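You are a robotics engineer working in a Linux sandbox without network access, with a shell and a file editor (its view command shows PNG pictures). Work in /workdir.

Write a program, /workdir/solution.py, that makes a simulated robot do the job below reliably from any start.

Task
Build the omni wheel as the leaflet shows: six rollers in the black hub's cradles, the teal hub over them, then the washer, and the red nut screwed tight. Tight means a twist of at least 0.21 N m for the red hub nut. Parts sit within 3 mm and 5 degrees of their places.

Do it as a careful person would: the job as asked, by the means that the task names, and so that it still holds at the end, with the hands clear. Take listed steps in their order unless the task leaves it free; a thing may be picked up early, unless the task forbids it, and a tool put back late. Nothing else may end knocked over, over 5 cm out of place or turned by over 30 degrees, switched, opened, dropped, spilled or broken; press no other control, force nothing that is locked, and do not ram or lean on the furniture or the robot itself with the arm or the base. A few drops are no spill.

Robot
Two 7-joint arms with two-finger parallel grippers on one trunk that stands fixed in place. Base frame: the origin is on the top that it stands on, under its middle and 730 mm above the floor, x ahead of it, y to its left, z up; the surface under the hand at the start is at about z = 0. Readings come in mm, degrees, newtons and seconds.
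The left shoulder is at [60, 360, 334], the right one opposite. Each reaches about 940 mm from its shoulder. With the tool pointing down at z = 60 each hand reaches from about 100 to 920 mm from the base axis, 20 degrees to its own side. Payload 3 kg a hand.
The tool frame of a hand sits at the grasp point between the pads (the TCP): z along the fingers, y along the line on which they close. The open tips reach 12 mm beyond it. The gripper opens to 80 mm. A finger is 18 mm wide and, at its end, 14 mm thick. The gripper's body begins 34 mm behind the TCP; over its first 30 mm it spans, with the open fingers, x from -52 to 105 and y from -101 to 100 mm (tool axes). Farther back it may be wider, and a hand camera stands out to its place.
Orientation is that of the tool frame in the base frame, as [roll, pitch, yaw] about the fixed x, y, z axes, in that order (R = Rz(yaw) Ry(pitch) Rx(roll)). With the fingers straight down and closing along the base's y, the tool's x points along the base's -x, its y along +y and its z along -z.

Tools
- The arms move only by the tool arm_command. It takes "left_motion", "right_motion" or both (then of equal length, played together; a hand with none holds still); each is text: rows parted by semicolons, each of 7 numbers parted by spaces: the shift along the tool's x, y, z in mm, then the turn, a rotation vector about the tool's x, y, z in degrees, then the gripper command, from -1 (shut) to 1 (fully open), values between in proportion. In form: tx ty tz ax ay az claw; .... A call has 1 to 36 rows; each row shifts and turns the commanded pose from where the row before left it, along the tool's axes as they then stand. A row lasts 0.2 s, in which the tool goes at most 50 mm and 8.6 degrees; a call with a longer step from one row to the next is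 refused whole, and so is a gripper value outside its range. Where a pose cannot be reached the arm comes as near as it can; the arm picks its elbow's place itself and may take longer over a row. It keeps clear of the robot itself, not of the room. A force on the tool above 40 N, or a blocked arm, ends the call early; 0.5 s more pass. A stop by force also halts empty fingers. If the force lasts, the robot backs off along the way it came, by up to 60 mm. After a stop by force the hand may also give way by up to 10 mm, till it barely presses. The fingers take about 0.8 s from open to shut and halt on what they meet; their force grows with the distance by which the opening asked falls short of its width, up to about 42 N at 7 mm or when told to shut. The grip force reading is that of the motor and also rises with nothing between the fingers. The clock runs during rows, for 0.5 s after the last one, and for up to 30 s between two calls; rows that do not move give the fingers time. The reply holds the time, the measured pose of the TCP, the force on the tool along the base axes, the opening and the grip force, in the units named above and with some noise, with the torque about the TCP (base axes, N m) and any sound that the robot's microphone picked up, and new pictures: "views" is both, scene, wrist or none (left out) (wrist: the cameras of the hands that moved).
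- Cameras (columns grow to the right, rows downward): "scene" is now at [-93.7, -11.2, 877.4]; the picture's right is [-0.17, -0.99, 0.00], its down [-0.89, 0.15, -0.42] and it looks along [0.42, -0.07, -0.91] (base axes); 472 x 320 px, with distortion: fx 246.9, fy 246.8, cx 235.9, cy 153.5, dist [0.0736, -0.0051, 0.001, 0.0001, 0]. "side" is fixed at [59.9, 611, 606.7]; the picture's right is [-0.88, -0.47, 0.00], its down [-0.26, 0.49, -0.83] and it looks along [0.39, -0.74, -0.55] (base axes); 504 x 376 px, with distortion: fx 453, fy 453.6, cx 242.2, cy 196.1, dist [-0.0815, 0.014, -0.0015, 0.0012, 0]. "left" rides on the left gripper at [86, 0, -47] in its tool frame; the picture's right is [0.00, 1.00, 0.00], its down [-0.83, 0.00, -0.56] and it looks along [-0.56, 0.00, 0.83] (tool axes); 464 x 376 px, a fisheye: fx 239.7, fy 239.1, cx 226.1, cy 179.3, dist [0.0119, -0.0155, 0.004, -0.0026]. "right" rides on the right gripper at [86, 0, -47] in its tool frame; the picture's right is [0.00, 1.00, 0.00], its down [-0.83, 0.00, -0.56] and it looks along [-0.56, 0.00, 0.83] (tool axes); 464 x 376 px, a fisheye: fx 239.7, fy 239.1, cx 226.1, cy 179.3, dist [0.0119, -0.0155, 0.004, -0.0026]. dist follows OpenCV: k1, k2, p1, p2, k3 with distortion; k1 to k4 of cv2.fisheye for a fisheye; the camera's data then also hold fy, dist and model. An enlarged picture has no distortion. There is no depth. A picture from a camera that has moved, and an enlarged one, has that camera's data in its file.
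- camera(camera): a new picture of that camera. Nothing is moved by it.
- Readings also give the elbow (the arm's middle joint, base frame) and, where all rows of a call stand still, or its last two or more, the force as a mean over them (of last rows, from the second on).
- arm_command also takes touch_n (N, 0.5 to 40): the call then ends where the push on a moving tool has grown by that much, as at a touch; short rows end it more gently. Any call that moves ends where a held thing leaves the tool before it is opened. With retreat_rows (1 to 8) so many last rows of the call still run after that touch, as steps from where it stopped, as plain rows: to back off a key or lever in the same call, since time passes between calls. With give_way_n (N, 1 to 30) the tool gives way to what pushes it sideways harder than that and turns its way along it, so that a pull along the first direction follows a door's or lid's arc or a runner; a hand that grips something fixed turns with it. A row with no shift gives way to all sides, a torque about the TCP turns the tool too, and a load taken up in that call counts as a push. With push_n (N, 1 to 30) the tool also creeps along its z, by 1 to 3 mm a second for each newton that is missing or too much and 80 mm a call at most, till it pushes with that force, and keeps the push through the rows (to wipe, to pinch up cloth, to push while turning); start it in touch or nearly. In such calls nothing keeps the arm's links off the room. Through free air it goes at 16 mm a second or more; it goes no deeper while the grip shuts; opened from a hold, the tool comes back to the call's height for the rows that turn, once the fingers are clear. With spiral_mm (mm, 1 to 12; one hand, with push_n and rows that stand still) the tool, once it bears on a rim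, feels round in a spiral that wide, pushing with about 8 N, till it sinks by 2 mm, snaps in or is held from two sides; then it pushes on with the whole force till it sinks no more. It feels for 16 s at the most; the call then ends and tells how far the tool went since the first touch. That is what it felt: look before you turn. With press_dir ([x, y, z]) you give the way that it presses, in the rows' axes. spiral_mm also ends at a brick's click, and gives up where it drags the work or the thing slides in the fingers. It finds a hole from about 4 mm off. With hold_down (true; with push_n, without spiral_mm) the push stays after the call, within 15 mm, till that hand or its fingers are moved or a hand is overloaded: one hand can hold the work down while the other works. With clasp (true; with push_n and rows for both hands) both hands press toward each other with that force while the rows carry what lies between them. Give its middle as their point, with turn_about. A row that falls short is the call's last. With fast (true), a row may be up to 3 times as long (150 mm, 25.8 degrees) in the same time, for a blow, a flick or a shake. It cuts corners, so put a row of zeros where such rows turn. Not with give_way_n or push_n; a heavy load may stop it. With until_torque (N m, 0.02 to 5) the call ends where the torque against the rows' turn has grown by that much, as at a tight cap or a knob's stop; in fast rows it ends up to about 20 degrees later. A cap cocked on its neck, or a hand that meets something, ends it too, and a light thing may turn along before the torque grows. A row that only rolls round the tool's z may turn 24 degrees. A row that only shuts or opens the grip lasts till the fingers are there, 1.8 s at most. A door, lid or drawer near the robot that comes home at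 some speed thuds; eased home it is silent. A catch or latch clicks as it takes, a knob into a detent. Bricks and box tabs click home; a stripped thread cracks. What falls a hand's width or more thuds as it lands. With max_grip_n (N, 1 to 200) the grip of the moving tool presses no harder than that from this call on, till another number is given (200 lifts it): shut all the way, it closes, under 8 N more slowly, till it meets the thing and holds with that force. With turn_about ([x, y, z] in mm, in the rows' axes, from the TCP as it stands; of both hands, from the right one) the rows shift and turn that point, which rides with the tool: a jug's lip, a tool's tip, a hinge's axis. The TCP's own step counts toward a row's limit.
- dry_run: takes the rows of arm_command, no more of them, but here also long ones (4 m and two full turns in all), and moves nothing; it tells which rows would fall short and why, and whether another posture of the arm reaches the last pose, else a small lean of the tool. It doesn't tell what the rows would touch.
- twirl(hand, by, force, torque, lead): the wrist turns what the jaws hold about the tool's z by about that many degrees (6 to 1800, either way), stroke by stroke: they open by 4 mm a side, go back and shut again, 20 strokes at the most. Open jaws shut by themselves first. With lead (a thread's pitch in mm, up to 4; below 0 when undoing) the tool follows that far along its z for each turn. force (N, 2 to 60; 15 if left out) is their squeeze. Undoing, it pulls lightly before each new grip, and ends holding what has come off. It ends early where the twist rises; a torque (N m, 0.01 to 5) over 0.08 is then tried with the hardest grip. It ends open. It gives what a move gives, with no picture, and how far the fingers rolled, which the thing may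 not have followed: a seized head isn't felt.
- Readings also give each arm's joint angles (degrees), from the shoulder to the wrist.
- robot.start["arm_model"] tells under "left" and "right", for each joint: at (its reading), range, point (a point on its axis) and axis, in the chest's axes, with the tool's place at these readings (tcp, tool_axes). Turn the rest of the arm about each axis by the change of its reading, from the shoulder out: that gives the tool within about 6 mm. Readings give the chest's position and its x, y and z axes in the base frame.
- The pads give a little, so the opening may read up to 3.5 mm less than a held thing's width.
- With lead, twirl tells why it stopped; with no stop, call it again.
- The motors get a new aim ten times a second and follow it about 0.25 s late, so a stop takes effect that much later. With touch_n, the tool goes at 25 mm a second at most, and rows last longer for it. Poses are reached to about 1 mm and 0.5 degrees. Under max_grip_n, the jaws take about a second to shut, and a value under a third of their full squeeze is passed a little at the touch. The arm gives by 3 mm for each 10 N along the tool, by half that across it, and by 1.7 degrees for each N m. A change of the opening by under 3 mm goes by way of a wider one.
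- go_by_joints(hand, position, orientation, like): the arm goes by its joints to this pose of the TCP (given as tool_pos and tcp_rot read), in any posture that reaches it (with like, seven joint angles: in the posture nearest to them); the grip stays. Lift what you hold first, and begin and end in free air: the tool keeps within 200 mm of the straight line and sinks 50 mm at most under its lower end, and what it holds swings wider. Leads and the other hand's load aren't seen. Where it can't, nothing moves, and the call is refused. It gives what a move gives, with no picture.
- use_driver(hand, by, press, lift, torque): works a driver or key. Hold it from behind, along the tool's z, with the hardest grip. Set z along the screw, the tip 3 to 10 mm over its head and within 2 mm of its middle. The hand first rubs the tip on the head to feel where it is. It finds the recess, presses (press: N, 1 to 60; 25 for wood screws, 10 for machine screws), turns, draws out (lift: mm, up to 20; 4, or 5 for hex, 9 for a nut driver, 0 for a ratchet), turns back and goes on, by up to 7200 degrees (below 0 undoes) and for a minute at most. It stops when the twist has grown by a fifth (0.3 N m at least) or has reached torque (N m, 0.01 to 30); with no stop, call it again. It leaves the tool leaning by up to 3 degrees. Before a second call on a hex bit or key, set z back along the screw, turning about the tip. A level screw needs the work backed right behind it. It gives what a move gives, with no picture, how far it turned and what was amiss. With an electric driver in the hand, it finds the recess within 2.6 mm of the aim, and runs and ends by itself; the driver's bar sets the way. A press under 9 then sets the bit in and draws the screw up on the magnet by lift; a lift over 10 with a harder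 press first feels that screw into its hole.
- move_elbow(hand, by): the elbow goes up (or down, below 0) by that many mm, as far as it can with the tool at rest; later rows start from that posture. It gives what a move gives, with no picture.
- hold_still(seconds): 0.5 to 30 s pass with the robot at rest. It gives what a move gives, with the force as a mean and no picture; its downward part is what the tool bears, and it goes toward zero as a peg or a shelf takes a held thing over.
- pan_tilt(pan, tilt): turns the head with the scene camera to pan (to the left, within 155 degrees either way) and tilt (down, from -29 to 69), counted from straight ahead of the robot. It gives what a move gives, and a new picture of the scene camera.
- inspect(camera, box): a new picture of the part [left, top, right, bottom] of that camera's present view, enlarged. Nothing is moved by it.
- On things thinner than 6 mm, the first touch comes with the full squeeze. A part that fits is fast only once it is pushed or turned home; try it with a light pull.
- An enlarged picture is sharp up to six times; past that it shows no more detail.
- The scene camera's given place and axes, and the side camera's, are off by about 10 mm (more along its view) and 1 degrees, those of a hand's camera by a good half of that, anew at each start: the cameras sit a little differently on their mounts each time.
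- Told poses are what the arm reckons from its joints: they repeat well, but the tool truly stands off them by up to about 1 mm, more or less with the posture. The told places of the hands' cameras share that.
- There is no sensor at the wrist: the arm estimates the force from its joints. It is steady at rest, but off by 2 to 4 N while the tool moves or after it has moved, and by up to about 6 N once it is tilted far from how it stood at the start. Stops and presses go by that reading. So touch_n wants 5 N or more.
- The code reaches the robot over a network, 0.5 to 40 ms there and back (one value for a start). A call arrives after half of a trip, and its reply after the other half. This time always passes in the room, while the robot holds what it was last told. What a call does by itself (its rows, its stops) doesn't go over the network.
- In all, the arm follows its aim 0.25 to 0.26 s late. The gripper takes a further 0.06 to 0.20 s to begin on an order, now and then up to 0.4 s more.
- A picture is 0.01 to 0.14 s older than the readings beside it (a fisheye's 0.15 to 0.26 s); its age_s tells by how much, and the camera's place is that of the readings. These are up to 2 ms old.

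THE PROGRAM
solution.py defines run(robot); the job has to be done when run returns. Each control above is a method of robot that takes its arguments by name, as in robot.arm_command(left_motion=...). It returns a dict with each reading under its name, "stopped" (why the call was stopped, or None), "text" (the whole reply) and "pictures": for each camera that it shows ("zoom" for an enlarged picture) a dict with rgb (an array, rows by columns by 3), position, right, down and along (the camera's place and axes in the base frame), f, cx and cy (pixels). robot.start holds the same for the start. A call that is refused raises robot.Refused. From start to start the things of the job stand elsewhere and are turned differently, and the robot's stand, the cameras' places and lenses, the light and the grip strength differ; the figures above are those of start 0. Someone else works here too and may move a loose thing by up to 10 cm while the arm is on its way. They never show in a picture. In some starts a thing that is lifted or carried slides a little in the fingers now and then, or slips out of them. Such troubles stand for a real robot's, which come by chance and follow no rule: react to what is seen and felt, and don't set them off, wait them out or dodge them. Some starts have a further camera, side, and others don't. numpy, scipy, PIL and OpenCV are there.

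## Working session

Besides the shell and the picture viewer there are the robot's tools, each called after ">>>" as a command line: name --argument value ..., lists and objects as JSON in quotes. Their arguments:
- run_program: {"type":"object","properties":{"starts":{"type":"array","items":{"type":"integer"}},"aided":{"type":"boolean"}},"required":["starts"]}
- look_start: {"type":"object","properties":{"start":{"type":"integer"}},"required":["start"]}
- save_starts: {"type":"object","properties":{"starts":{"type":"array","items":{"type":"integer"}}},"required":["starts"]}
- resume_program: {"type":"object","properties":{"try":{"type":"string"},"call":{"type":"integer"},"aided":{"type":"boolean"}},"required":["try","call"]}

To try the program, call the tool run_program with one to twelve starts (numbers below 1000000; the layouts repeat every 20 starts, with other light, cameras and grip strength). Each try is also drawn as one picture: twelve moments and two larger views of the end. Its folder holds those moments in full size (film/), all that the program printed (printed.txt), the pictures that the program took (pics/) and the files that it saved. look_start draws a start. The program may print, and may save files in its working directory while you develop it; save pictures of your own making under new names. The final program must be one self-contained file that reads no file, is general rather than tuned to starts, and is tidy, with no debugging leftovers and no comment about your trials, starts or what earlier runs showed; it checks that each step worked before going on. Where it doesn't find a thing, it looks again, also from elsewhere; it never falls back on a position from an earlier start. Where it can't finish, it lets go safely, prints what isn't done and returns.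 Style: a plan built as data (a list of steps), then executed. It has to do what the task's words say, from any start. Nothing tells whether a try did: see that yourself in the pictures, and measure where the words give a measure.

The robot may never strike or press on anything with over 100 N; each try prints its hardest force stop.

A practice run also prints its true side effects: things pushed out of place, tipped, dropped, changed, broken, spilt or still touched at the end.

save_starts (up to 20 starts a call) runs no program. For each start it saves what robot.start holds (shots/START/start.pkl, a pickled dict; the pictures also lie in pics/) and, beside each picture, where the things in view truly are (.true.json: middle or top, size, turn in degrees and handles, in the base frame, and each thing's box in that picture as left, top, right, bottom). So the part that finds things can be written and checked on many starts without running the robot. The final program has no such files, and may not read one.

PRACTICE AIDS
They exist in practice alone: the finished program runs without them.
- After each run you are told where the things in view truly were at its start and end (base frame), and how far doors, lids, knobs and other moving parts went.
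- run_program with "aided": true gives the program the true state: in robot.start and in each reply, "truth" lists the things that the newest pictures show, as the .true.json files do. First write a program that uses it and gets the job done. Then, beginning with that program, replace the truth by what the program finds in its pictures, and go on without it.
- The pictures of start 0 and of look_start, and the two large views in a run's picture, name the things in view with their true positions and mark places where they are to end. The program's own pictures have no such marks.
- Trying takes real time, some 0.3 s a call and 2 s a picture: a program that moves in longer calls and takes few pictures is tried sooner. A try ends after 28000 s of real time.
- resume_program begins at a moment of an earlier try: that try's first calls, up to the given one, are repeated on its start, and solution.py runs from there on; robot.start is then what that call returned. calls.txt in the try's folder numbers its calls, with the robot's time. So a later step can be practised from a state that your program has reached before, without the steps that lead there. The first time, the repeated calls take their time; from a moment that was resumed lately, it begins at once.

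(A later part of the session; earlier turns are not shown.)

View /workdir/runs/049_start2005/film.png

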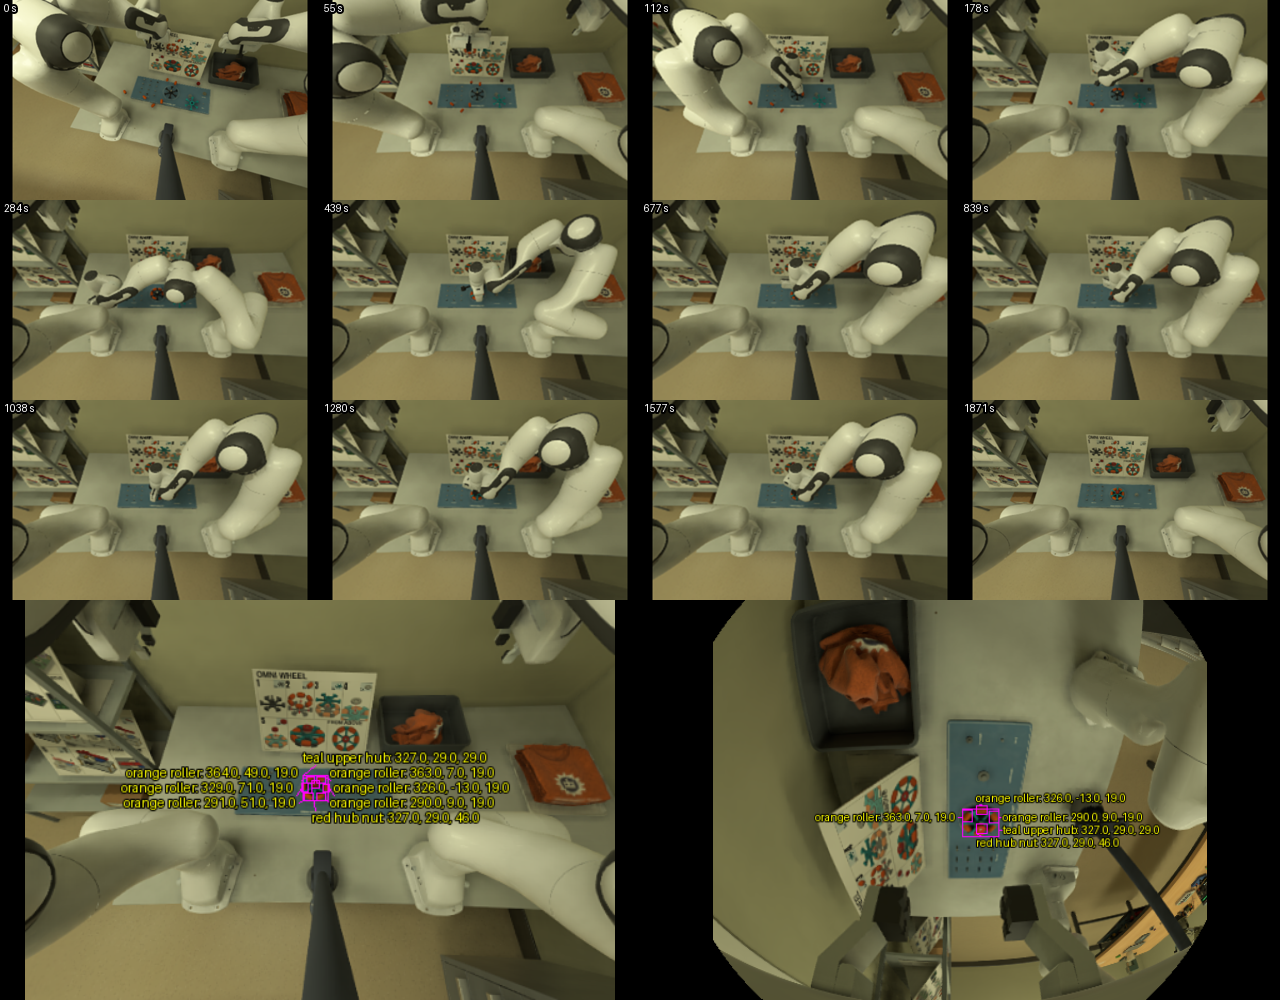

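```bash
cd /workdir; cat dev/resume.txt dev/inject.txt; cat build.sh; cat dev/harness.py; grep -n "def " src/g_job.py
```

```text
none
{}
#!/bin/bash
cd /workdir
if [ "$1" = final ]; then cat src/[a-z]_*.py | grep -v '# DEV$' > solution.py; else cat src/[a-z]_*.py dev/harness.py > solution.py; fi
python3 -m py_compile solution.py && wc -l solution.py


# ---- practice harness
import pickle, time as _time, traceback
class _Tap:
    def __init__(s, robot):
        for n in SIDES:
            if n not in robot.start['pictures']: robot.start['pictures'][n] = robot.camera(camera=n)['pictures'][n]
        s._r = robot; s.start = robot.start; s.Refused = robot.Refused; s.log = [('start', {}, robot.start)]; s.truth = robot.start.get('truth'); s.note = ''
    def __getattr__(s, name):
        f = getattr(s._r, name)
        def call(**kw):
            try:
                o = f(**kw)
            except s.Refused as e:
                s.log.append((name, kw, {'refused': str(e)})); print('   REFUSED', name, e); raise
            s.log.append((name, dict(kw, note=s.note, state=_state()), o))
            if 'truth' in o: s.truth = o['truth']
            if o.get('stopped') and 'torque grew' not in o['stopped']: print('   [%d] %s stopped: %s' % (len(s.log) - 1, name, o['stopped'].split('; the commanded')[0].replace('the force on the tool changed by as much as was asked', 'touch')))
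            if name in ('twirl',) or any('sound' in k or 'hear' in k for k in o):
                print('   [%d] %s:' % (len(s.log) - 1, name), ' | '.join(l for l in o['text'].split('\n') if not l.startswith(('left_', 'right_', 'chest', 'head', 'left j', 'right j'))))
            return o
        return call
_run = run
def run(robot):
    t = _Tap(robot); globals()['TAP'] = t
    try:
        _run(t)
    except Exception:
        traceback.print_exc(file=__import__('sys').stdout)
    finally:
        for n, kw, o in t.log:
            for p in o.get('pictures', {}).values():
                if 'rgb' in p and not isinstance(p['rgb'], bytes):
                    p['rgb'] = cv2.imencode('.png', p['rgb'])[1].tobytes()
        pickle.dump(_FITS, open('fits.pkl', 'wb'))
        pickle.dump(t.log, open('log.pkl', 'wb'))
np.set_printoptions(suppress=True, precision=2, linewidth=170)
_NAMES = {'roller': 'orange roller', 'teal hub': 'teal upper hub', 'washer': 'steel hub washer', 'nut': 'red hub nut'}
def _true(kind, T):
    c = [t for t in (TAP.truth or []) if t['name'] == _NAMES[kind.name]]
    if not c: return 'no truth'
    t = min(c, key=lambda t: norm(np.array(t['centre']) - T[:3, 3]))
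    return 'err %s true yaw %s tilt %s z %s' % (np.round(T[:3, 3] - t['centre'], 1), t['yaw'], t['tilt'], t['foot_top_z'])
def _desc(kind, T):
    tilt = 90 - angle(T[:3, 0], UP) if kind is ROLLER else angle(T[:3, 2], UP)
    return '%s %s yaw %.1f tilt %.1f' % (kind.name, np.round(T[:3, 3], 1), bearing(T[:3, 0]), tilt)
_FITS = []
def compare(tag, kind, T, share, hand=None):
    i = max(k for k, e in enumerate(TAP.log) if e[2].get('pictures')); h = JOB.hand
    _FITS.append(dict(i=i, tag=tag, kind=kind.name, T=T, share=share, mount=h.mount, tool=h.tool, fingers=h.fingers(), hub=JOB.bench.hub.copy(), truth=[t for t in (TAP.truth or []) if t['name'] == _NAMES[kind.name]]))
    extra = ''
    if hand is not None:
        G = inv(hand.tool) @ T; extra = ' in hand %s axis %s' % (G[:3, 3], np.degrees(G[:3, kind.axis]).round(1))
    print('   [%d] %s %s share %.2f | %s%s' % (len(TAP.log) - 1, tag, _desc(kind, T), share, _true(kind, T), extra))
_shown = set()
def show(bench):
    for p in bench.parts:
        k = p.pose.tobytes()
        if k not in _shown and not bench.seated(p):
            _shown.add(k); print('   seen', _desc(p.kind, p.pose), '|', _true(p.kind, p.pose))
    print('[%d] survey t=%.0f cpu=%.0f: %d parts, %d seated' % (len(TAP.log) - 1, [o['clock'] for _, _, o in TAP.log if 'clock' in o][-1], _time.process_time(), len(bench.parts), sum(bench.seated(p) for p in bench.parts)))

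JOB = None
_KINDS = {k.name: k for k in (ROLLER, TEAL_HUB, WASHER, NUT)}
def _state():
    j = JOB
    if j is None or j.bench is None: return None
    b = j.bench
    return dict(hand=j.hand and j.hand.name, hands=[(h.mount, h.calibrated, h.claw) for h in j.hands], hub=b.hub.copy(), play=b.play, leaflet=b.leaflet, bulky=b.bulky, parts=[(p.kind.name, p.pose) for p in b.parts])
def attach(job):
    globals()['JOB'] = job
    clock = job.robot.start.get('clock', 0)
    if clock > 1:
        import json, os
        name = open('/workdir/dev/resume.txt').read().split()[0]
        if name == 'none': return
        best = None
        for r in sorted(os.listdir('/workdir/runs')):
            if r.startswith(name) and os.path.exists(f'/workdir/runs/{r}/log.pkl'):
                L = pickle.load(open(f'/workdir/runs/{r}/log.pkl', 'rb'))
                for i, e in enumerate(L):
                    if i and 'clock' in e[2] and 'left_tool_pos' in e[2]:
                        d = abs(e[2]['clock'] - clock) + norm(np.array(e[2]['left_tool_pos']) - job.robot.start['left_tool_pos']) + norm(np.array(e[2]['right_tool_pos']) - job.robot.start['right_tool_pos'])
                        if best is None or d < best[0]: best = (d, r, L, i)
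        _, name, log, k = best
        st = log[min(k + 1, len(log) - 1)][1]['state']; print('restored', name, k, clock, log[k][2]['clock'])
        job.bench = b = Bench(st['hub']); b.play = st.get('play', np.eye(4)); b.leaflet = st['leaflet']; b.bulky = st['bulky']; b.parts = [Part(_KINDS[n], T) for n, T in st['parts']]
        for h, (m, c, claw) in zip(job.hands, log[k][1]['state']['hands']):
            h.mount, h.calibrated, h.claw = m, c, claw
            if h.name == st['hand']: job.hand = h
def tell(tag, h):
    T = {t['name']: t for t in (TAP.truth or [])}
    n, b = T.get('red hub nut', {}), T.get('black lower hub', {})
    print('   ', tag, h.read('tool_pos')[2], 'j7', h.posture[6], 'op', h.opening, h.read('grasp_force'), 'F', h.read('ft_force'), 'nut', n.get('yaw'), n.get('centre'), 'hub', b.get('yaw'), b.get('tilt'))
import builtins as _b
_LINES = []
def _print(*a, **k):
    import io
    f = io.StringIO(); _b.print(*a, file=f); _LINES.append(f.getvalue())
_run2 = run
def run(robot):
    globals()['print'] = _print
    try:
        _run2(robot)
    finally:
        open('debug.txt', 'w').write(''.join(_LINES))
        msgs = Counter(l.split(': ', 1)[-1].strip()[:70] for l in _LINES if l[0] not in ' [' and not l.startswith(('plan', 'left m', 'right m')))
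        _b.print('lowered', sum('lowered' in l for l in _LINES), 'picks', sum('gripped' in l for l in _LINES), 'cpu', round(_time.process_time()), dict(msgs))
_P = eval(open('/workdir/dev/inject.txt').read())
_move = Hand.move
_DROPPED = Counter()
def _move2(self, path, pace=25.0):
    global _RNG
    if '_RNG' not in globals(): _RNG = np.random.default_rng(int(abs(JOB.robot.start['left_tool_pos'][0]) * 10) + int(JOB.robot.start['pictures']['left']['f'] * 100))
    if JOB.load and pace == 40 and len(path) > 3 and _DROPPED[JOB.load.kind.name] < (2 if JOB.load.kind is ROLLER else 1) and _RNG.random() < _P.get(JOB.load.kind.name, 0):
        _DROPPED[JOB.load.kind.name] += 1
        k = int(len(path) * _RNG.uniform(0.2, 1.0)) + 1
        self.follow(path[:k], pace); print('   INJECT drop', JOB.load.kind.name, self.tool[:3, 3], 'in hub', (inv(JOB.bench.hub) @ self.tool)[:3, 3])
        self.open_to(self.opening + 5); self.shut(18)
        raise Setback('injected drop of ' + JOB.load.kind.name)
    return _move(self, path, pace)
Hand.move = _move2
21:def fit_to_seat(kind, hold):
28:def high_end(T):
35:    def __init__(self, robot):
48:    def other(self, hand):
51:    def planner(self, hand=None, without=None):
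55:    def lookout(self, hand):
60:    def travel(self, goal, *beyond):
66:    def rise(self, hand):
80:    def park(self, hand):
86:    def call_out(self, hand):
99:    def find_kit(self):
110:    def ring_view(self, reach):
119:    def calibrate(self):
148:    def survey(self):
161:    def look_at_hub(self):
180:    def look_again(self, part):
202:    def look_in_hand(self):
220:    def look_at_seat(self, kind, seat):
231:    def look_at_nut(self):
246:    def choose(self, parts, direct):
264:    def next_move(self, kind):
287:    def approach(self, part, grasp):
305:    def pick(self, part, grasp):
327:    def carry(self, places, height):
338:    def let_go(self):
343:    def lay_aside(self):
356:    def set_in(self, place):
398:    def fit(self, kind):
424:    def take_nut(self, height, squeeze, wound):
435:    def nut_resists(self, height):
444:    def tighten(self):
474:    def finish(self):
480:    def recover(self):
501:def plan_for(job):
502:    def fitting(what, kind, moves):
516:def run(robot):
```

```bash
cd /workdir; cat runs/049_start2005/printed.txt | tail -40; sed -n 290,320p runs/049_start2005/calls.txt | cut -c1-220; echo ...; sed -n 395,470p runs/049_start2005/calls.txt | cut -c1-220
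```

```text
nut screwed tight: the nut does not resist a twist of 0.21 N m
nut screwed tight: the nut does not resist a twist of 0.21 N m
nut screwed tight: the nut does not resist a twist of 0.21 N m
nut screwed tight: the nut does not resist a twist of 0.21 N m
Not done: nut screwed tight
290 415.8 s arm_command
291 417.3 s arm_command
292 419.2 s arm_command
293 419.3 s inspect
294 420.7 s arm_command
295 420.7 s dry_run
296 422.0 s arm_command
297 422.1 s inspect
298 422.1 s inspect
299 423.7 s arm_command
300 425.0 s arm_command
301 426.5 s arm_command
302 427.8 s arm_command
303 429.9 s arm_command
304 433.5 s arm_command
305 435.2 s arm_command
306 438.5 s arm_command
307 439.6 s arm_command
308 440.8 s arm_command
309 442.9 s arm_command
310 446.4 s arm_command
311 447.9 s arm_command
312 451.4 s arm_command
313 452.6 s arm_command
314 453.7 s arm_command
315 455.8 s arm_command
316 459.3 s arm_command
317 461.0 s arm_command
318 464.6 s arm_command
319 465.7 s arm_command
320 467.8 s arm_command
...
395 622.6 s arm_command
396 625.5 s arm_command
397 627.1 s arm_command
398 629.4 s arm_command
399 630.5 s arm_command
400 631.6 s arm_command
401 633.8 s arm_command
402 637.3 s arm_command
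403 638.8 s arm_command
404 641.5 s arm_command
405 642.6 s arm_command
406 643.8 s arm_command
407 645.7 s arm_command
408 647.6 s arm_command
409 649.3 s arm_command
410 651.1 s arm_command
411 652.2 s arm_command
412 653.3 s arm_command
413 655.2 s arm_command
414 658.1 s arm_command
415 659.7 s arm_command
416 661.6 s arm_command
417 661.6 s inspect
418 661.8 s dry_run
419 667.3 s arm_command
420 670.8 s go_by_joints
421 671.8 s arm_command
422 673.1 s arm_command
423 673.1 s dry_run
424 677.5 s arm_command
425 677.5 s inspect
426 677.5 s inspect
427 679.2 s arm_command
428 680.5 s arm_command
429 683.6 s arm_command
430 685.0 s arm_command
431 686.1 s arm_command
432 688.2 s arm_command
433 691.7 s arm_command
434 693.2 s arm_command
435 696.0 s arm_command
436 697.1 s arm_command
437 699.2 s arm_command
438 701.1 s arm_command
439 702.7 s arm_command
440 704.4 s arm_command
441 705.5 s arm_command
442 706.6 s arm_command
443 708.3 s arm_command
444 710.9 s arm_command
445 712.4 s arm_command
446 714.7 s arm_command
447 715.8 s arm_command
448 717.0 s arm_command
449 719.3 s arm_command
450 722.8 s arm_command
451 724.3 s arm_command
452 727.0 s arm_command
453 728.2 s arm_command
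454 729.3 s arm_command
455 731.2 s arm_command
456 733.1 s arm_command
457 734.6 s arm_command
458 736.4 s arm_command
459 737.5 s arm_command
460 739.4 s arm_command
461 741.9 s arm_command
462 743.7 s arm_command
463 746.0 s arm_command
464 747.1 s arm_command
465 748.2 s arm_command
466 750.4 s arm_command
467 753.9 s arm_command
468 755.4 s arm_command
469 758.1 s arm_command
470 759.2 s arm_command
```

```bash
cd /workdir; cat src/g_job.py; cat src/b_hand.py
```

```text
# ---------------------------------------------------------------- the job

SQUEEZE = 18.0
TIGHT = 0.21
TIGHTENING_SQUEEZE = 35.0
FULL_SQUEEZE = 200.0
LEAD = 1.25
STROKE = 300.0
LOOKOUTS = [(75, 30, 0), (120, 170, 0), (75, -130, 0), (20, 100, -60)]
ALL_ROUND = [(0, 0, 0), (0, 0, 0), (0, 0.8, 0), (0, -0.8, 0), (0.8, 0, 0), (-0.8, 0, 0)]
FEELERS = {ROLLER: [(0, 0, 0), (0, 0, 0), (0, 0.6, 0), (0, -0.6, 0), (0, 0, 2), (0, 0, -2)],
           TEAL_HUB: ALL_ROUND[:4] + [(0.8, 0, 2), (-0.8, 0, -2)], WASHER: ALL_ROUND, NUT: ALL_ROUND}
HOVER = {ROLLER: 16, TEAL_HUB: 35, WASHER: 25, NUT: 20}
SLACK = {ROLLER: 1.5, TEAL_HUB: 2.0, WASHER: 7.0, NUT: 3.0}
PINS_IN_JAWS, BODY_ON_JAW = 3.0, 7.0
Load = namedtuple('Load', 'kind hold width')


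def fit_to_seat(kind, hold):
    """Whether a part held like this can go straight into its seat."""
    if kind is ROLLER:
        return abs(hold[1, 0]) < 0.3 and abs(hold[0, 3]) < 7.5
    return hold[2, 2] < 0


def high_end(T):
    """For a roller at T in the frame of its seat: its higher end (1 or -1), and the height of that end."""
    x, _, height = max(apply(T, [[15, 0, 0], [-15, 0, 0]]), key=lambda end: end[2])
    return np.sign(x), height


class Job:
    def __init__(self, robot):
        self.robot = robot
        readings = dict(robot.start)
        self.hands = [Hand(robot, name, readings) for name in SIDES]
        self.hand = None
        self.load = None
        self.bench = None
        self.setbacks = 0
        self.threaded = self.tight = self.finished = False
        attach(self)  # DEV

    # ---- moving about

    def other(self, hand):
        return next(h for h in self.hands if h is not hand)

    def planner(self, hand=None, without=None):
        hand = hand or self.hand
        return Planner(self.bench, hand, self.other(hand) if hand is self.hand else None, without)

    def lookout(self, hand):
        """Where the hand looks over the board from; each setback in a row gives another place."""
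        x, y, yaw = LOOKOUTS[self.setbacks % len(LOOKOUTS)]
        return downward(self.bench.hub[:3, 3] + [x, y * hand.side, 350], yaw * hand.side) @ turn('y', 26)

    def travel(self, goal, *beyond):
        path = self.planner().route(goal, beyond=beyond)
        if path is None:
            raise Setback(f'the {self.hand.name} hand has no clear way')
        self.hand.move(path, 40)

    def rise(self, hand):
        """Takes a hand up into free air: by a planned route, or else feeling its way up, outward or inward."""
        if hand.tool[2, 3] > 340:
            return
        path = hand is self.hand and self.planner().route(self.lookout(hand))
        if path:
            return hand.move(path, 40)
        out = unit((hand.tool[:3, 3] - hand.arm.points[1]) * [1, 1, 0])
        for aside in (0, 80, -80):
            hand.follow([pose(out * aside + UP * (360 - hand.tool[2, 3])) @ hand.tool], touch_n=15)
            if hand.tool[2, 3] > 200:
                return
        raise Setback(f'the {hand.name} hand cannot rise')

    def park(self, hand):
        self.rise(hand)
        hand.jump(downward([400, 360 * hand.side, 520], -90 * hand.side))
        if hand is self.hand:
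            self.hand = None

    def call_out(self, hand):
        """Brings a hand to the lookout over the board; the other one keeps out of the way."""
        if self.hand not in (None, hand):
            self.park(self.hand)
        self.hand = hand
        self.rise(hand)
        hand.jump(self.lookout(hand))
        if not hand.calibrated:
            self.calibrate()
            self.call_out(hand)

    # ---- looking

    def find_kit(self):
        for hand in sorted(self.hands, key=lambda h: -h.tool[2, 3]):
            self.park(hand)
        for pan, tilt in ((0, 64), (30, 60), (-30, 60)):
            view = View(self.robot.pan_tilt(pan=pan, tilt=tilt)['pictures']['scene'])
            board = find_board(view)
            if board is not None:
                self.bench = Bench(board @ pose([8, 0, 0]))
                return
        raise Setback('the kit board is not in sight')

    def ring_view(self, reach):
        """A picture of the white ring round the black hub, and the ring's middle."""
        guess = apply(self.bench.hub, [0, 0, BOARD_TOP])
        view = self.hand.zoom(guess + circle(RING_RADIUS + reach))
        middle = fit_ring(view, search_ring(view, guess, reach))
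        if middle is None:
            raise Setback('the ring round the hub is not in sight')
        return view, middle

    def calibrate(self):
        """Learns how the hand's camera sits, and from that the poses of the hub and the leaflet."""
        hand, bench = self.hand, self.bench
        hand.open_to(80)
        wide, fingers = hand.view(), hand.fingers()
        sightings = [self.ring_view(70)]
        bench.shift_hub(sightings[0][1])
        if bench.leaflet is None:
            bench.leaflet = find_leaflet(wide, bench.hub)
        if bench.leaflet is None:
            raise Setback('the leaflet is not in sight')
        out = (bench.hub[:3, 3] - hand.arm.points[1]) * [1, 1, 0]
        spot = bench.hub[:3, 3] + unit(out) * max(0, 385 - norm(out))
        for roll, height, further in ((-90, 150, 80), (-45, 90, 0), (0, 170, 0), (90, 150, 80), (170, 95, 0)):
            self.travel(downward(spot + UP * height + further * unit(out), bearing(out) - roll * hand.side))
            sightings.append(self.ring_view(25))
        hand.mount, middle, discord = fit_mount(*zip(*sightings))
        bench.shift_hub(middle)
        wide.pose = wide.told @ hand.mount
        yaw, leaflet = board_yaw(wide, bench.hub), find_leaflet(wide, bench.hub)
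        print(hand.name, 'mount', hand.mount[:3, 3], rotvec(hand.mount), 'hub', middle, round(discord, 2), 'yaw', yaw)  # DEV
        if discord > 1 or yaw is None:
            raise Setback('the pictures of the board do not agree')
        bench.place_hub(pose(bench.hub[:3, 3]) @ turn('z', yaw))
        if leaflet is not None:
            bench.leaflet = leaflet
        bench.bulky = bench.bulky or find_bulky(wide, bench.hub, fingers)
        hand.calibrated = True

    def survey(self):
        """Looks over the whole board; after a round of setbacks, with the other hand."""
        hand = self.hand or self.hands[0]
        self.call_out(self.other(hand) if self.setbacks and self.setbacks % len(LOOKOUTS) == 0 else hand)
        middle = self.ring_view(110)[1]
        print('   ring off', middle - self.bench.hub[:3, 3])  # DEV
        if norm(middle[:2] - self.bench.hub[:2, 3]) > 8:
            self.bench.shift_hub(middle)
            self.hand.calibrated = False
            self.call_out(self.hand)
        self.bench.update(self.hand)
        show(self.bench)  # DEV

    def look_at_hub(self):
        """Measures the pose of the black hub from close by: by the ring round it, and by its jaws while they show."""
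        hand, bench = self.hand, self.bench
        guess = apply(bench.hub, [0, 0, BOARD_TOP])
        view = hand.zoom(guess + circle(RING_RADIUS + 6))
        middle = fit_ring(view, guess, doubt=0.3)
        if middle is None:
            hand.calibrated = False
            raise Setback('the ring round the hub is not where it was')
        bench.shift_hub(middle)
        nest = raised(bench.hub, middle[2] - BOARD_TOP)
        parts = bench.parts + ([Part(self.load.kind, hand.tool @ self.load.hold)] if self.load else [])
        screens = [body for part in parts for body in part.kind.bodies(part.pose)]
        play, match = fit_edges(view, JAW_EDGES, nest, screens + hand.fingers() + [apply(nest, SPINDLE_BODY)])
        print('   hub', middle, 'play', play[:2, 3], round(bearing(play[:3, 0]), 2), round(match, 2))  # DEV
        if match > 0.55:
            bench.play = play
        return nest @ bench.play

    def look_again(self, part):
        """The part as the hand's camera sees it from close by."""
        hand, bench, kind = self.hand, self.bench, part.kind
        view = hand.zoom(ball_about(part.pose[:3, 3], kind.radius + 12))
        if kind is WASHER and bench.on_wheel(part.pose):
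            T, share = fit_part(view, kind, part.pose, near_to(part.pose, 5, 25), hand.fingers(), [6], kind.attitudes)
        else:
            belief = near_to(part.pose, 2, 10) if kind is WASHER else bench.lies(kind)
            T, share = fit_part(view, kind, part.pose, belief, hand.fingers())
        bench.forget(part)
        if share < 0.85 and kind is not WASHER:
            score = kind.colour(view.rgb) * ~bench.shadows(view, kind, 1)
            found = bench.search(view, kind, part.pose[:3, 3], score, hand.fingers())
            if found is not None:
                rival = fit_part(view, kind, found, belief, hand.fingers(), (1, 0.6))
                T, share = max((T, share), rival, key=lambda fit: fit[1])
        compare('close', kind, T, share)  # DEV
        if share < kind.sure:
            raise Setback(f'the {kind.name} is not where it was')
        bench.parts.append(Part(kind, bench.bedded(view, T) if kind is WASHER else levelled(kind, T)))
        return bench.parts[-1]

    def look_in_hand(self):
        """Measures where the load sits in the tool's frame."""
        hand, (kind, hold, width) = self.hand, self.load
        if not hand.holds(width):
            raise Setback(f'the {kind.name} is not in the fingers')
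        expected = hand.tool @ hold
        view = hand.zoom(ball_about(expected[:3, 3], kind.radius + 12))
        searches = [(3, 8, NARROW_SEARCH), (6, 20, WIDE_SEARCH)]
        if kind is WASHER:
            searches.insert(1, (3, 20, NARROW_SEARCH, kind.attitudes))
        for shift, swing, *search in searches:
            T, share = fit_part(view, kind, expected, near_to(expected, shift, swing), hand.fingers(), *search)
            compare('held', kind, T, share, hand)  # DEV
            if share > kind.sure:
                self.load = Load(kind, inv(hand.tool) @ T, width)
                return
        raise Setback(f'the {kind.name} is not seen well in the fingers')

    def look_at_seat(self, kind, seat):
        """Checks that a part that was just let go of is in its seat."""
        view = self.hand.zoom(ball_about(seat[:3, 3], kind.radius + 8))
        T, share = fit_part(view, kind, seat, near_to(seat, 2, 10), self.hand.fingers())
        compare('seated', kind, T, share)  # DEV
        if share < kind.sure or (kind is WASHER and tinted(view, T)):
            raise Setback(f'the {kind.name} is not seen in its place')
        self.bench.parts.append(Part(kind, seat if sits_in(kind, T, seat) else levelled(kind, T)))
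        if not self.bench.seated(self.bench.parts[-1]):
            raise Setback(f'the {kind.name} does not sit right')

    def look_at_nut(self):
        """Measures how high the nut is on its thread."""
        bench, seat = self.bench, self.bench.seats(NUT)[0]
        halfway = raised(seat, (NUT_HOME - seat[2, 3]) / 2)
        view = self.hand.zoom(ball_about(halfway[:3, 3], NUT.radius + 12))
        T, share = fit_part(view, NUT, halfway, near_to(halfway, np.array([0.2, 0.2, 6]), 3), self.hand.fingers())
        compare('nut', NUT, T, share)  # DEV
        bench.parts = [part for part in bench.parts if part.kind is not NUT]
        if share < NUT.sure:
            raise Setback('the nut is not seen on its thread')
        bench.parts.append(Part(NUT, raised(seat, T[2, 3] - seat[2, 3])))
        return T[2, 3]

    # ---- choosing

    def choose(self, parts, direct):
        """The best hand, part and grasp for taking one of the parts to a seat, or else to a spare place, or None."""
        options = []
        for hand, part in itertools.product(sorted(self.hands, key=lambda h: h is not self.hand), parts):
            kind, planner, drops = part.kind, self.planner(hand, part), {}
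            places = self.bench.free_seats(kind) if direct else planner.spare_places(kind, self.hands)
            choices = [grip for grip in kind.grips if not direct or fit_to_seat(kind, grip.hold)]
            for grasp in itertools.islice(planner.grasps(part, choices), 60 if places else 0):
                grip = grasp.grip
                if id(grip) not in drops:
                    drops[id(grip)] = next(planner.drops(kind, grip.hold, grip.width, places), None)
                if drops[id(grip)]:
                    options.append((grasp.cost + drops[id(grip)].cost + 2 * (hand is not self.hand), hand, part, grasp))
                    break
            if options and options[-1][0] < 5:
                break
        return min(options, key=lambda option: option[0])[1:] if options else None

    def next_move(self, kind):
        """What to pick up next: a part for its seat if that can be done, else one to lay elsewhere first."""
        bench = self.bench
        wanted, covering = bench.loose(kind), bench.on_top(kind)
        if covering and self.threaded:
            raise Setback(f'the {kind.name} is missing under the nut')
        plain = min(kind.grips, key=lambda grip: grip.cost)
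        able = [hand for hand in self.hands
                if next(self.planner(hand).drops(kind, plain.hold, plain.width, bench.free_seats(kind)), None)]
        crowding = [] if able else bench.near([bench.hub], HUB_ROOM, kind)
        neighbours = bench.near([part.pose for part in wanted], 45, kind)
        ways = [(0, wanted, True), (12, crowding, False), (13, wanted, False), (20, neighbours, False)]
        best = (np.inf, None)
        for detour, parts, direct in [(0, covering, False)] if covering else ways:
            choice = self.choose(parts, direct) if detour < best[0] else None
            if choice and detour + choice[2].cost < best[0]:
                best = (detour + choice[2].cost, choice)
        if best[1] is None:
            raise Setback(f'neither hand can get at the {kind.name}')
        return best[1]

    # ---- handling

    def approach(self, part, grasp):
        """Brings the open fingers before the part; tells the part as seen from there, and the grasp for it."""
        hand = self.hand
        hand.open_to(grasp.opening)
        for _ in range(4):
            self.travel(backed(grasp.tool, STAND_OFF), grasp.tool)
            part = self.look_again(part)
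            planner = self.planner(without=part)
            grasp = next(itertools.chain(planner.grasps(part, [grasp.grip], hand.tool),
                                         planner.grasps(part, part.kind.grips, hand.tool)), None)
            if grasp is None:
                break
            if abs(grasp.opening - hand.opening) > 2:
                hand.open_to(grasp.opening)
            if max(apart(backed(grasp.tool, STAND_OFF), hand.tool)) < 15:
                return part, grasp
        raise Setback(f'the {part.kind.name} cannot be taken this way')

    def pick(self, part, grasp):
        hand, kind = self.hand, part.kind
        try:
            part, grasp = self.approach(part, grasp)
            hand.move([backed(grasp.tool, STAND_OFF), backed(grasp.tool, 20)], 10)
< truncated lines 310-357 >
... the load into its seat.

        Where it will not go down, the way it has tipped in the fingers tells where to aim; else each side is tried."""
        hand, bench, kind = self.hand, self.bench, self.load.kind
        seat = min(kind.seats, key=lambda seat: norm((bench.hub @ seat - place)[:3, 3]))
        symmetry = inv(bench.hub @ seat) @ place
        hub = self.look_at_hub()
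        self.look_in_hand()
        feelers, aim, slack = list(FEELERS[kind]), np.zeros(3), SLACK[kind]
        for _ in range(7):
            x, y, yaw = aim + feelers[0]
            goal = hub @ seat @ nudge([x, y, 0, 0, 0, yaw]) @ symmetry @ inv(self.load.hold)
            if self.planner().room_to_drop(kind, goal, self.load.width) < -BRUSH:
                break
            hand.move([raised(goal, HOVER[kind] + 8), raised(goal, HOVER[kind])], 5)
            before = hand.tool  # DEV
            hand.follow([raised(goal, HOVER[kind] - 1), raised(goal, -3)], 2, touch_n=7)
            print('   lowered', (inv(hub @ seat) @ pose(before[:3, 3] - goal[:3, 3]) @ hub @ seat)[:2, 3], (inv(hub @ seat) @ pose(hand.tool[:3, 3] - goal[:3, 3]) @ hub @ seat)[:3, 3], hand.read('ft_force'), 'lean', leans(goal[None]), 'feeler', x, y, yaw)  # DEV
            if not hand.holds(self.load.width):
                raise Setback(f'the {kind.name} slipped out of the fingers')
            if hand.tool[2, 3] - goal[2, 3] < slack:
                self.let_go()
                return self.look_at_seat(kind, bench.hub @ seat)
            stuck = inv(hub @ seat) @ hand.tool
            hand.move([raised(goal, HOVER[kind] + 10)], 5)
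            hub = self.look_at_hub()
            self.look_in_hand()
            tipped = stuck @ self.load.hold
            end, height = high_end(tipped)
            if kind is WASHER and slant(kind, tipped) > 5:
                aim[:2] -= 0.6 * unit(tipped[:2, 2])
            elif kind is ROLLER and height > BODY_ON_JAW:
                aim[0] -= 0.7 * end
            elif kind is ROLLER and height < PINS_IN_JAWS and slack < PINS_IN_JAWS:
                slack = PINS_IN_JAWS
            else:
                feelers = feelers[1:] + feelers[:1]
        raise Setback(f'the {kind.name} will not go into its place')

    # ---- the steps

    def fit(self, kind):
        """Makes one move towards having all the parts of this kind in their seats."""
        bench = self.bench
        self.survey()
        if kind is WASHER and not any(part.kind is WASHER for part in bench.parts):
            bench.find_washer(self.hand)
        if bench.filled(kind) or not all(map(bench.filled, KINDS[:KINDS.index(kind)])):
            return
        if not bench.loose(kind):
            raise Setback(f'the {kind.name} is not in sight')
        for part in bench.loose(kind):
            if bench.on_wheel(part.pose):
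                self.travel(downward(part.pose[:3, 3] + UP * 60, bearing(-self.hand.tool[:3, 0])))
                self.look_again(part)
        hand, part, grasp = self.next_move(kind)
        print('plan', hand.name, part.kind.name, part.pose[:3, 3], 'cost', round(grasp.cost, 1), 'lean', leans(grasp.tool[None]), 'grip', round(grasp.grip.cost, 1), grasp.opening)  # DEV
        if hand is not self.hand:
            self.call_out(hand)
        self.pick(part, grasp)
        ready = part.kind is kind and fit_to_seat(kind, self.load.hold)
        place = self.carry(bench.free_seats(kind), HOVER[kind] + 10) if ready else None
        if place is None:
            self.lay_aside()
        else:
            self.set_in(place)

    def take_nut(self, height, squeeze, wound):
        """Winds the open hand back to this wrist angle, and grips the nut, which stands at this height, from above."""
        hand = self.hand
        hand.open_to(37)
        hand.roll(wound - hand.wrist)
        hand.settle(downward(self.bench.hub[:3, 3] + UP * (height + 9), bearing(-hand.tool[:3, 0])))
        hand.shut(squeeze)
        tell('take', hand)  # DEV
        if not hand.holds(28):
            raise Setback('the fingers did not close on the nut')

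    def nut_resists(self, height):
        """Turns the nut on as far as the pads carry it, and feels whether it then stands a twist of TIGHT."""
        self.take_nut(height, TIGHTENING_SQUEEZE, -65)
        self.hand.roll(120)
        self.take_nut(height, FULL_SQUEEZE, -15)
        felt = self.hand.roll(18, rate=3, until_torque=TIGHT)
        print('    felt', felt)  # DEV
        return felt

    def tighten(self):
        """Runs the nut down its thread until it resists time after time, and ends on a turn in which the pads slip."""
        bench = self.bench
        hand = max(self.hands, key=lambda h: norm(bench.hub[:2, 3] - h.arm.points[1][:2]))
        if hand is not self.hand or not hand.calibrated or self.setbacks:
            self.call_out(hand)
        hand.open_to(37)
        self.travel(downward(bench.seats(NUT)[0][:3, 3] + UP * STAND_OFF, bearing(-hand.tool[:3, 0])))
        self.look_at_hub()
        height = float(np.clip(self.look_at_nut(), NUT_HOME, NUT.seats[0][2, 3]))
        hand.move([downward(bench.hub[:3, 3] + UP * (height + 25), bearing(-hand.tool[:3, 0]))], 10)
        self.threaded, resists = True, False
        for _ in range(12):
            self.take_nut(height, SQUEEZE + 6, -STROKE / 2)
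            sink = min(LEAD * STROKE / 360, height - NUT_HOME)
            height -= sink
            stopped = hand.roll(STROKE, sink=sink, until_torque=0.18)
            resists = (stopped or sink == 0) and all(self.nut_resists(height) for _ in range(3))
            if resists:
                self.take_nut(height, TIGHTENING_SQUEEZE, -30)
                hand.roll(60)
                break
        hand.open_to(37)
        hand.move([backed(hand.tool, STAND_OFF)], 8)
        if self.look_at_nut() > NUT_HOME + 2:
            raise Setback('the nut has not come down to the washer')
        if not resists:
            raise Setback(f'the nut does not resist a twist of {TIGHT} N m')
        self.tight = True

    def finish(self):
        """Looks the wheel over once more and takes the hands away."""
        self.survey()
        self.park(self.hand)
        self.finished = True

    def recover(self):
        """Gets the hand empty and away from the parts."""
        hand = self.hand
        if hand is None:
            return
        if self.load and hand.opening > 5:
            try:
                return self.lay_aside()
            except Setback:
                if self.load and hand.opening > 5:
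                    hand.follow([raised(hand.tool, TIP - hand.tool[2, 3])], 5, touch_n=6)
        self.load = None
        if hand.claw == -1:
            hand.open_to(hand.opening + 10 if hand.opening > 5 else 5)
        if self.planner().clearance([hand.tool], gripper(hand.opening)) < 15 or hand.tool[2, 3] < 40:
            hand.follow([backed(hand.tool, STAND_OFF)], 8, touch_n=15)


Step = namedtuple('Step', 'what done do moves')


def plan_for(job):
    def fitting(what, kind, moves):
        return Step(what, lambda: job.bench.filled(kind), lambda: job.fit(kind), moves)

    return [
        Step('find the kit', lambda: job.bench is not None, job.find_kit, 3),
        fitting('six rollers in the cradles', ROLLER, 45),
        fitting('teal hub over the rollers', TEAL_HUB, 16),
        fitting('washer on the teal hub', WASHER, 16),
        fitting('red nut on the thread', NUT, 16),
        Step('nut screwed tight', lambda: job.tight, job.tighten, 4),
        Step('hands clear', lambda: job.finished, job.finish, 5),
    ]


def run(robot):
    """Always works on the first step that is not done, so a step that comes undone is taken up again."""
    job = Job(robot)
    plan = plan_for(job)
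    moves = Counter()
    troubles = (Setback, robot.Refused, *FIT_ERRORS)
    while True:
        step = next((step for step in plan if not step.done()), None)
        if step is None:
            print('The wheel is built and its nut is tight.')
            return
        if moves[step.what] == step.moves:
            break
        moves[step.what] += 1
        job.finished = False
        try:
            step.do()
            job.setbacks = 0
        except troubles as trouble:
            print(f'{step.what}: {trouble}')
            job.setbacks += 1
            with contextlib.suppress(*troubles):
                job.recover()
    if job.hand is not None:
        with contextlib.suppress(*troubles):
            job.park(job.hand)
    print('Not done:', '; '.join(step.what for step in plan[plan.index(step):-1]) or step.what)


# ---------------------------------------------------------------- the hands

SIDES = {'left': 1, 'right': -1}
TIP = 12.0


def backed(T, by):
    return T @ pose([0, 0, -by])


def steps_between(A, B, shift, swing):
    """Evenly spaced poses after A up to B, at most shift mm and swing degrees apart."""
    way, spin = B[:3, 3] - A[:3, 3], rotvec(inv(A) @ B)
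    count = max(1, math.ceil(max(norm(way) / shift, norm(spin) / swing)))
    return [pose(way * s) @ A @ nudge([0, 0, 0, *(spin * s)]) for s in np.arange(1, count + 1) / count]


def apart(A, B):
    """Distance and angle between two poses."""
    return norm(A[:3, 3] - B[:3, 3]), norm(rotvec(inv(A) @ B))


class Hand:
    """One arm with its gripper and its camera."""

    def __init__(self, robot, name, readings):
        self.robot, self.name, self.readings = robot, name, readings
        self.side = SIDES[name]
        self.arm = Kinematics(robot.start, name)
        self.claw = min(self.opening / 40 - 1, 1)
        self.lens = robot.start['pictures'][name]
        self.camera_on_tool = inv(self.tool) @ View(self.lens).told
        self.mount = np.eye(4)
        self.calibrated = False
        self.failed_grasps = []

    def read(self, what):
        return self.readings[f'{self.name}_{what}']

    @property
    def tool(self):
        return pose(self.read('tool_pos'), Rotation.from_euler('xyz', self.read('tcp_rot'), degrees=True).as_matrix())

    @property
    def opening(self):
        return self.read('opening')

    @property
    def posture(self):
        return np.array(self.read('joint angles'))

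    @property
    def wrist(self):
        """How far the wrist has rolled about the tool's z from the middle of its range."""
        return self.arm.sense * (self.posture[6] - self.arm.middle)

    def order(self, control, **arguments):
        reply = getattr(self.robot, control)(**arguments)
        self.readings.update(reply)
        return reply

    def rows(self, poses):
        steps = [inv(A) @ B for A, B in zip([self.tool] + poses, poses)]
        return [[*S[:3, 3], *rotvec(S), self.claw] for S in steps]

    def rest(self, count=2):
        return [[0] * 6 + [self.claw]] * count

    def motion(self, rows):
        return {f'{self.name}_motion': '; '.join(' '.join(f'{v:.3f}' for v in row) for row in rows)}

    def play(self, rows, **options):
        """Runs the rows; tells why they were stopped, or None."""
        for i in range(0, len(rows), 36):
            stopped = self.order('arm_command', **self.motion(rows[i:i + 36]), **options)['stopped']
            if stopped:
                return stopped
        return None

    def follow(self, path, pace=25.0, **options):
        """Moves through the poses of path; tells why it was stopped, or None."""
        poses = [self.tool]
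        for T in path:
            poses += steps_between(poses[-1], T, pace, 8.0)
        return self.play(self.rows(poses[1:]) + self.rest(), **options)

    def move(self, path, pace=25.0):
        """Moves through free air and checks that it arrives."""
        stopped = self.follow(path, pace)
        off, askew = apart(self.tool, path[-1])
        if stopped or off > 4 or askew > 3:
            raise Setback(f'the {self.name} hand did not arrive ({stopped or "out of reach"})')

    def settle(self, T):
        """Takes out the last fraction of a millimetre."""
        for _ in range(2):
            off, askew = apart(self.tool, T)
            if off < 0.4 and askew < 0.5:
                break
            self.move([T], 10)

    def roll(self, by, rate=24.0, sink=0.0, **options):
        """Rolls about the tool's z while going sink mm along it; tells whether a rising twist stopped it."""
        count, goal = max(1, math.ceil(abs(by) / rate)), self.tool @ turn('z', by)
        stopped = self.play([[0, 0, sink / count, 0, 0, by / count, self.claw]] * count + self.rest(), **options)
        if stopped and 'torque grew' in stopped:
            return True
        if stopped or apart(self.tool, goal)[1] > 8:
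            raise Setback(f'the {self.name} hand did not roll round ({stopped or "out of reach"})')
        return False

    def dry_run(self, path, beyond):
        """What the robot itself says about following the path and going on beyond it."""
        corners = [path[i] for i in np.unique(np.linspace(0, len(path) - 1, 30).round().astype(int))]
        return self.robot.dry_run(**self.motion(self.rows([*corners, *beyond])))['text']

    def jump(self, T):
        """Goes by joints to a pose high in free air, taking up the elbow-up posture."""
        angles = Rotation.from_matrix(T[:3, :3]).as_euler('xyz', degrees=True)
        reply = self.order('go_by_joints', hand=self.name, position=T[:3, 3].tolist(),
                           orientation=angles.tolist(), like=self.arm.solve([T])[0][0].tolist())
        self.play(self.rest())
        if reply['stopped'] or apart(self.tool, T)[0] > 10:
            raise Setback(f'the {self.name} arm did not arrive ({reply["stopped"]})')

    def open_to(self, width):
        self.claw = float(np.clip(width / 40 - 1, -1, 1))
        self.play(self.rest(4))

    def shut(self, force):
        self.claw = -1.0
        self.play(self.rest(5), max_grip_n=force)

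    def holds(self, width):
        return self.claw == -1 and width - 6 < self.opening < width + 1.5

    def fingers(self):
        """The two fingers as convex bodies, where they are now."""
        finger = np.vstack([block((-9, 9), (0, 14.5), (TIP, -6)), block((-10, 10), (0, 26), (-22, -34))])
        return [apply(self.tool, (finger + [0, self.opening / 2, 0]) * [1, side, 1]) for side in (1, -1)]

    def view(self):
        return View(self.robot.camera(camera=self.name)['pictures'][self.name], self.mount)

    def zoom(self, points):
        """An enlarged picture that takes in the given points."""
        camera = View(self.lens)
        camera.pose = self.tool @ self.camera_on_tool @ self.mount
        pixels = camera.project(points)
        size = np.array(camera.rgb.shape[1::-1])
        middle, half = (pixels.max(0) + pixels.min(0)) / 2, max(np.ptp(pixels, axis=0).max() / 2, 38)
        low, high = np.clip(middle - half, 0, size - 40), np.clip(middle + half, 40, size)
        reply = self.robot.inspect(camera=self.name, box=[int(v) for v in (*low, *high)])
        return View(reply['pictures']['zoom'], self.mount)
```

```bash
cd /workdir; grep -n -i "nut" src/d_world.py src/c_fit.py | head -30; ls runs/049_start2005; cat /tmp/n2.py; ls runs | tail -30
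```

```text
src/d_world.py:204:NUT = Kind(
src/d_world.py:205:    'nut', red,
src/d_world.py:212:NUT_HOME = 46.5
src/d_world.py:213:KINDS = [ROLLER, TEAL_HUB, WASHER, NUT]
calls.txt
film
film.png
pics
printed.txt
solution.py
import sys,pickle; 
log=pickle.load(open(f'/workdir/runs/{sys.argv[1]}/log.pkl','rb'))
prev=None;k=0
first=min(i for i,e in enumerate(log) if 'until_torque' in e[1])
for i,(n,kw,o) in enumerate(log):
    if n!='arm_command' or i<first-1: continue
    h='left' if 'left_motion' in kw else 'right'
    rows=[r.split() for r in kw[h+'_motion'].split(';')]
    roll=sum(float(r[5]) for r in rows)
    if rows[0][6]=='-1.000' and roll>5:
        T={t['name']:t for t in o.get('truth',[])}
        print(i,'roll',round(roll),'until',kw.get('until_torque'),'STOP' if o['stopped'] else '    ','Tz',prev[h+'_wrist_torque'][2],'->',o[h+'_wrist_torque'][2],'dj7',round(o[h+'_joint angles'][6]-prev[h+'_joint angles'][6],1),'grip',prev[h+'_grasp_force'],o[h+'_grasp_force'],'nut',T.get('red hub nut',{}).get('yaw'),'hub',T.get('black lower hub',{}).get('yaw'))
    prev=o
040_start1030
040_start1033
040_start1034
040_start1036
040_start1039
040_start1043
041_start1043
042_start1040
042_start1045
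042_start1046
042_start1049
042_start1051
042_start1057
043_start1045
044_start1046
045_start1057
046_start1040
047_start1060
047_start1065
047_start1066
047_start1068
047_start1071
047_start1077
048_start1065
049_start2000
049_start2003
049_start2005
049_start2009
049_start2014
049_start2018
```

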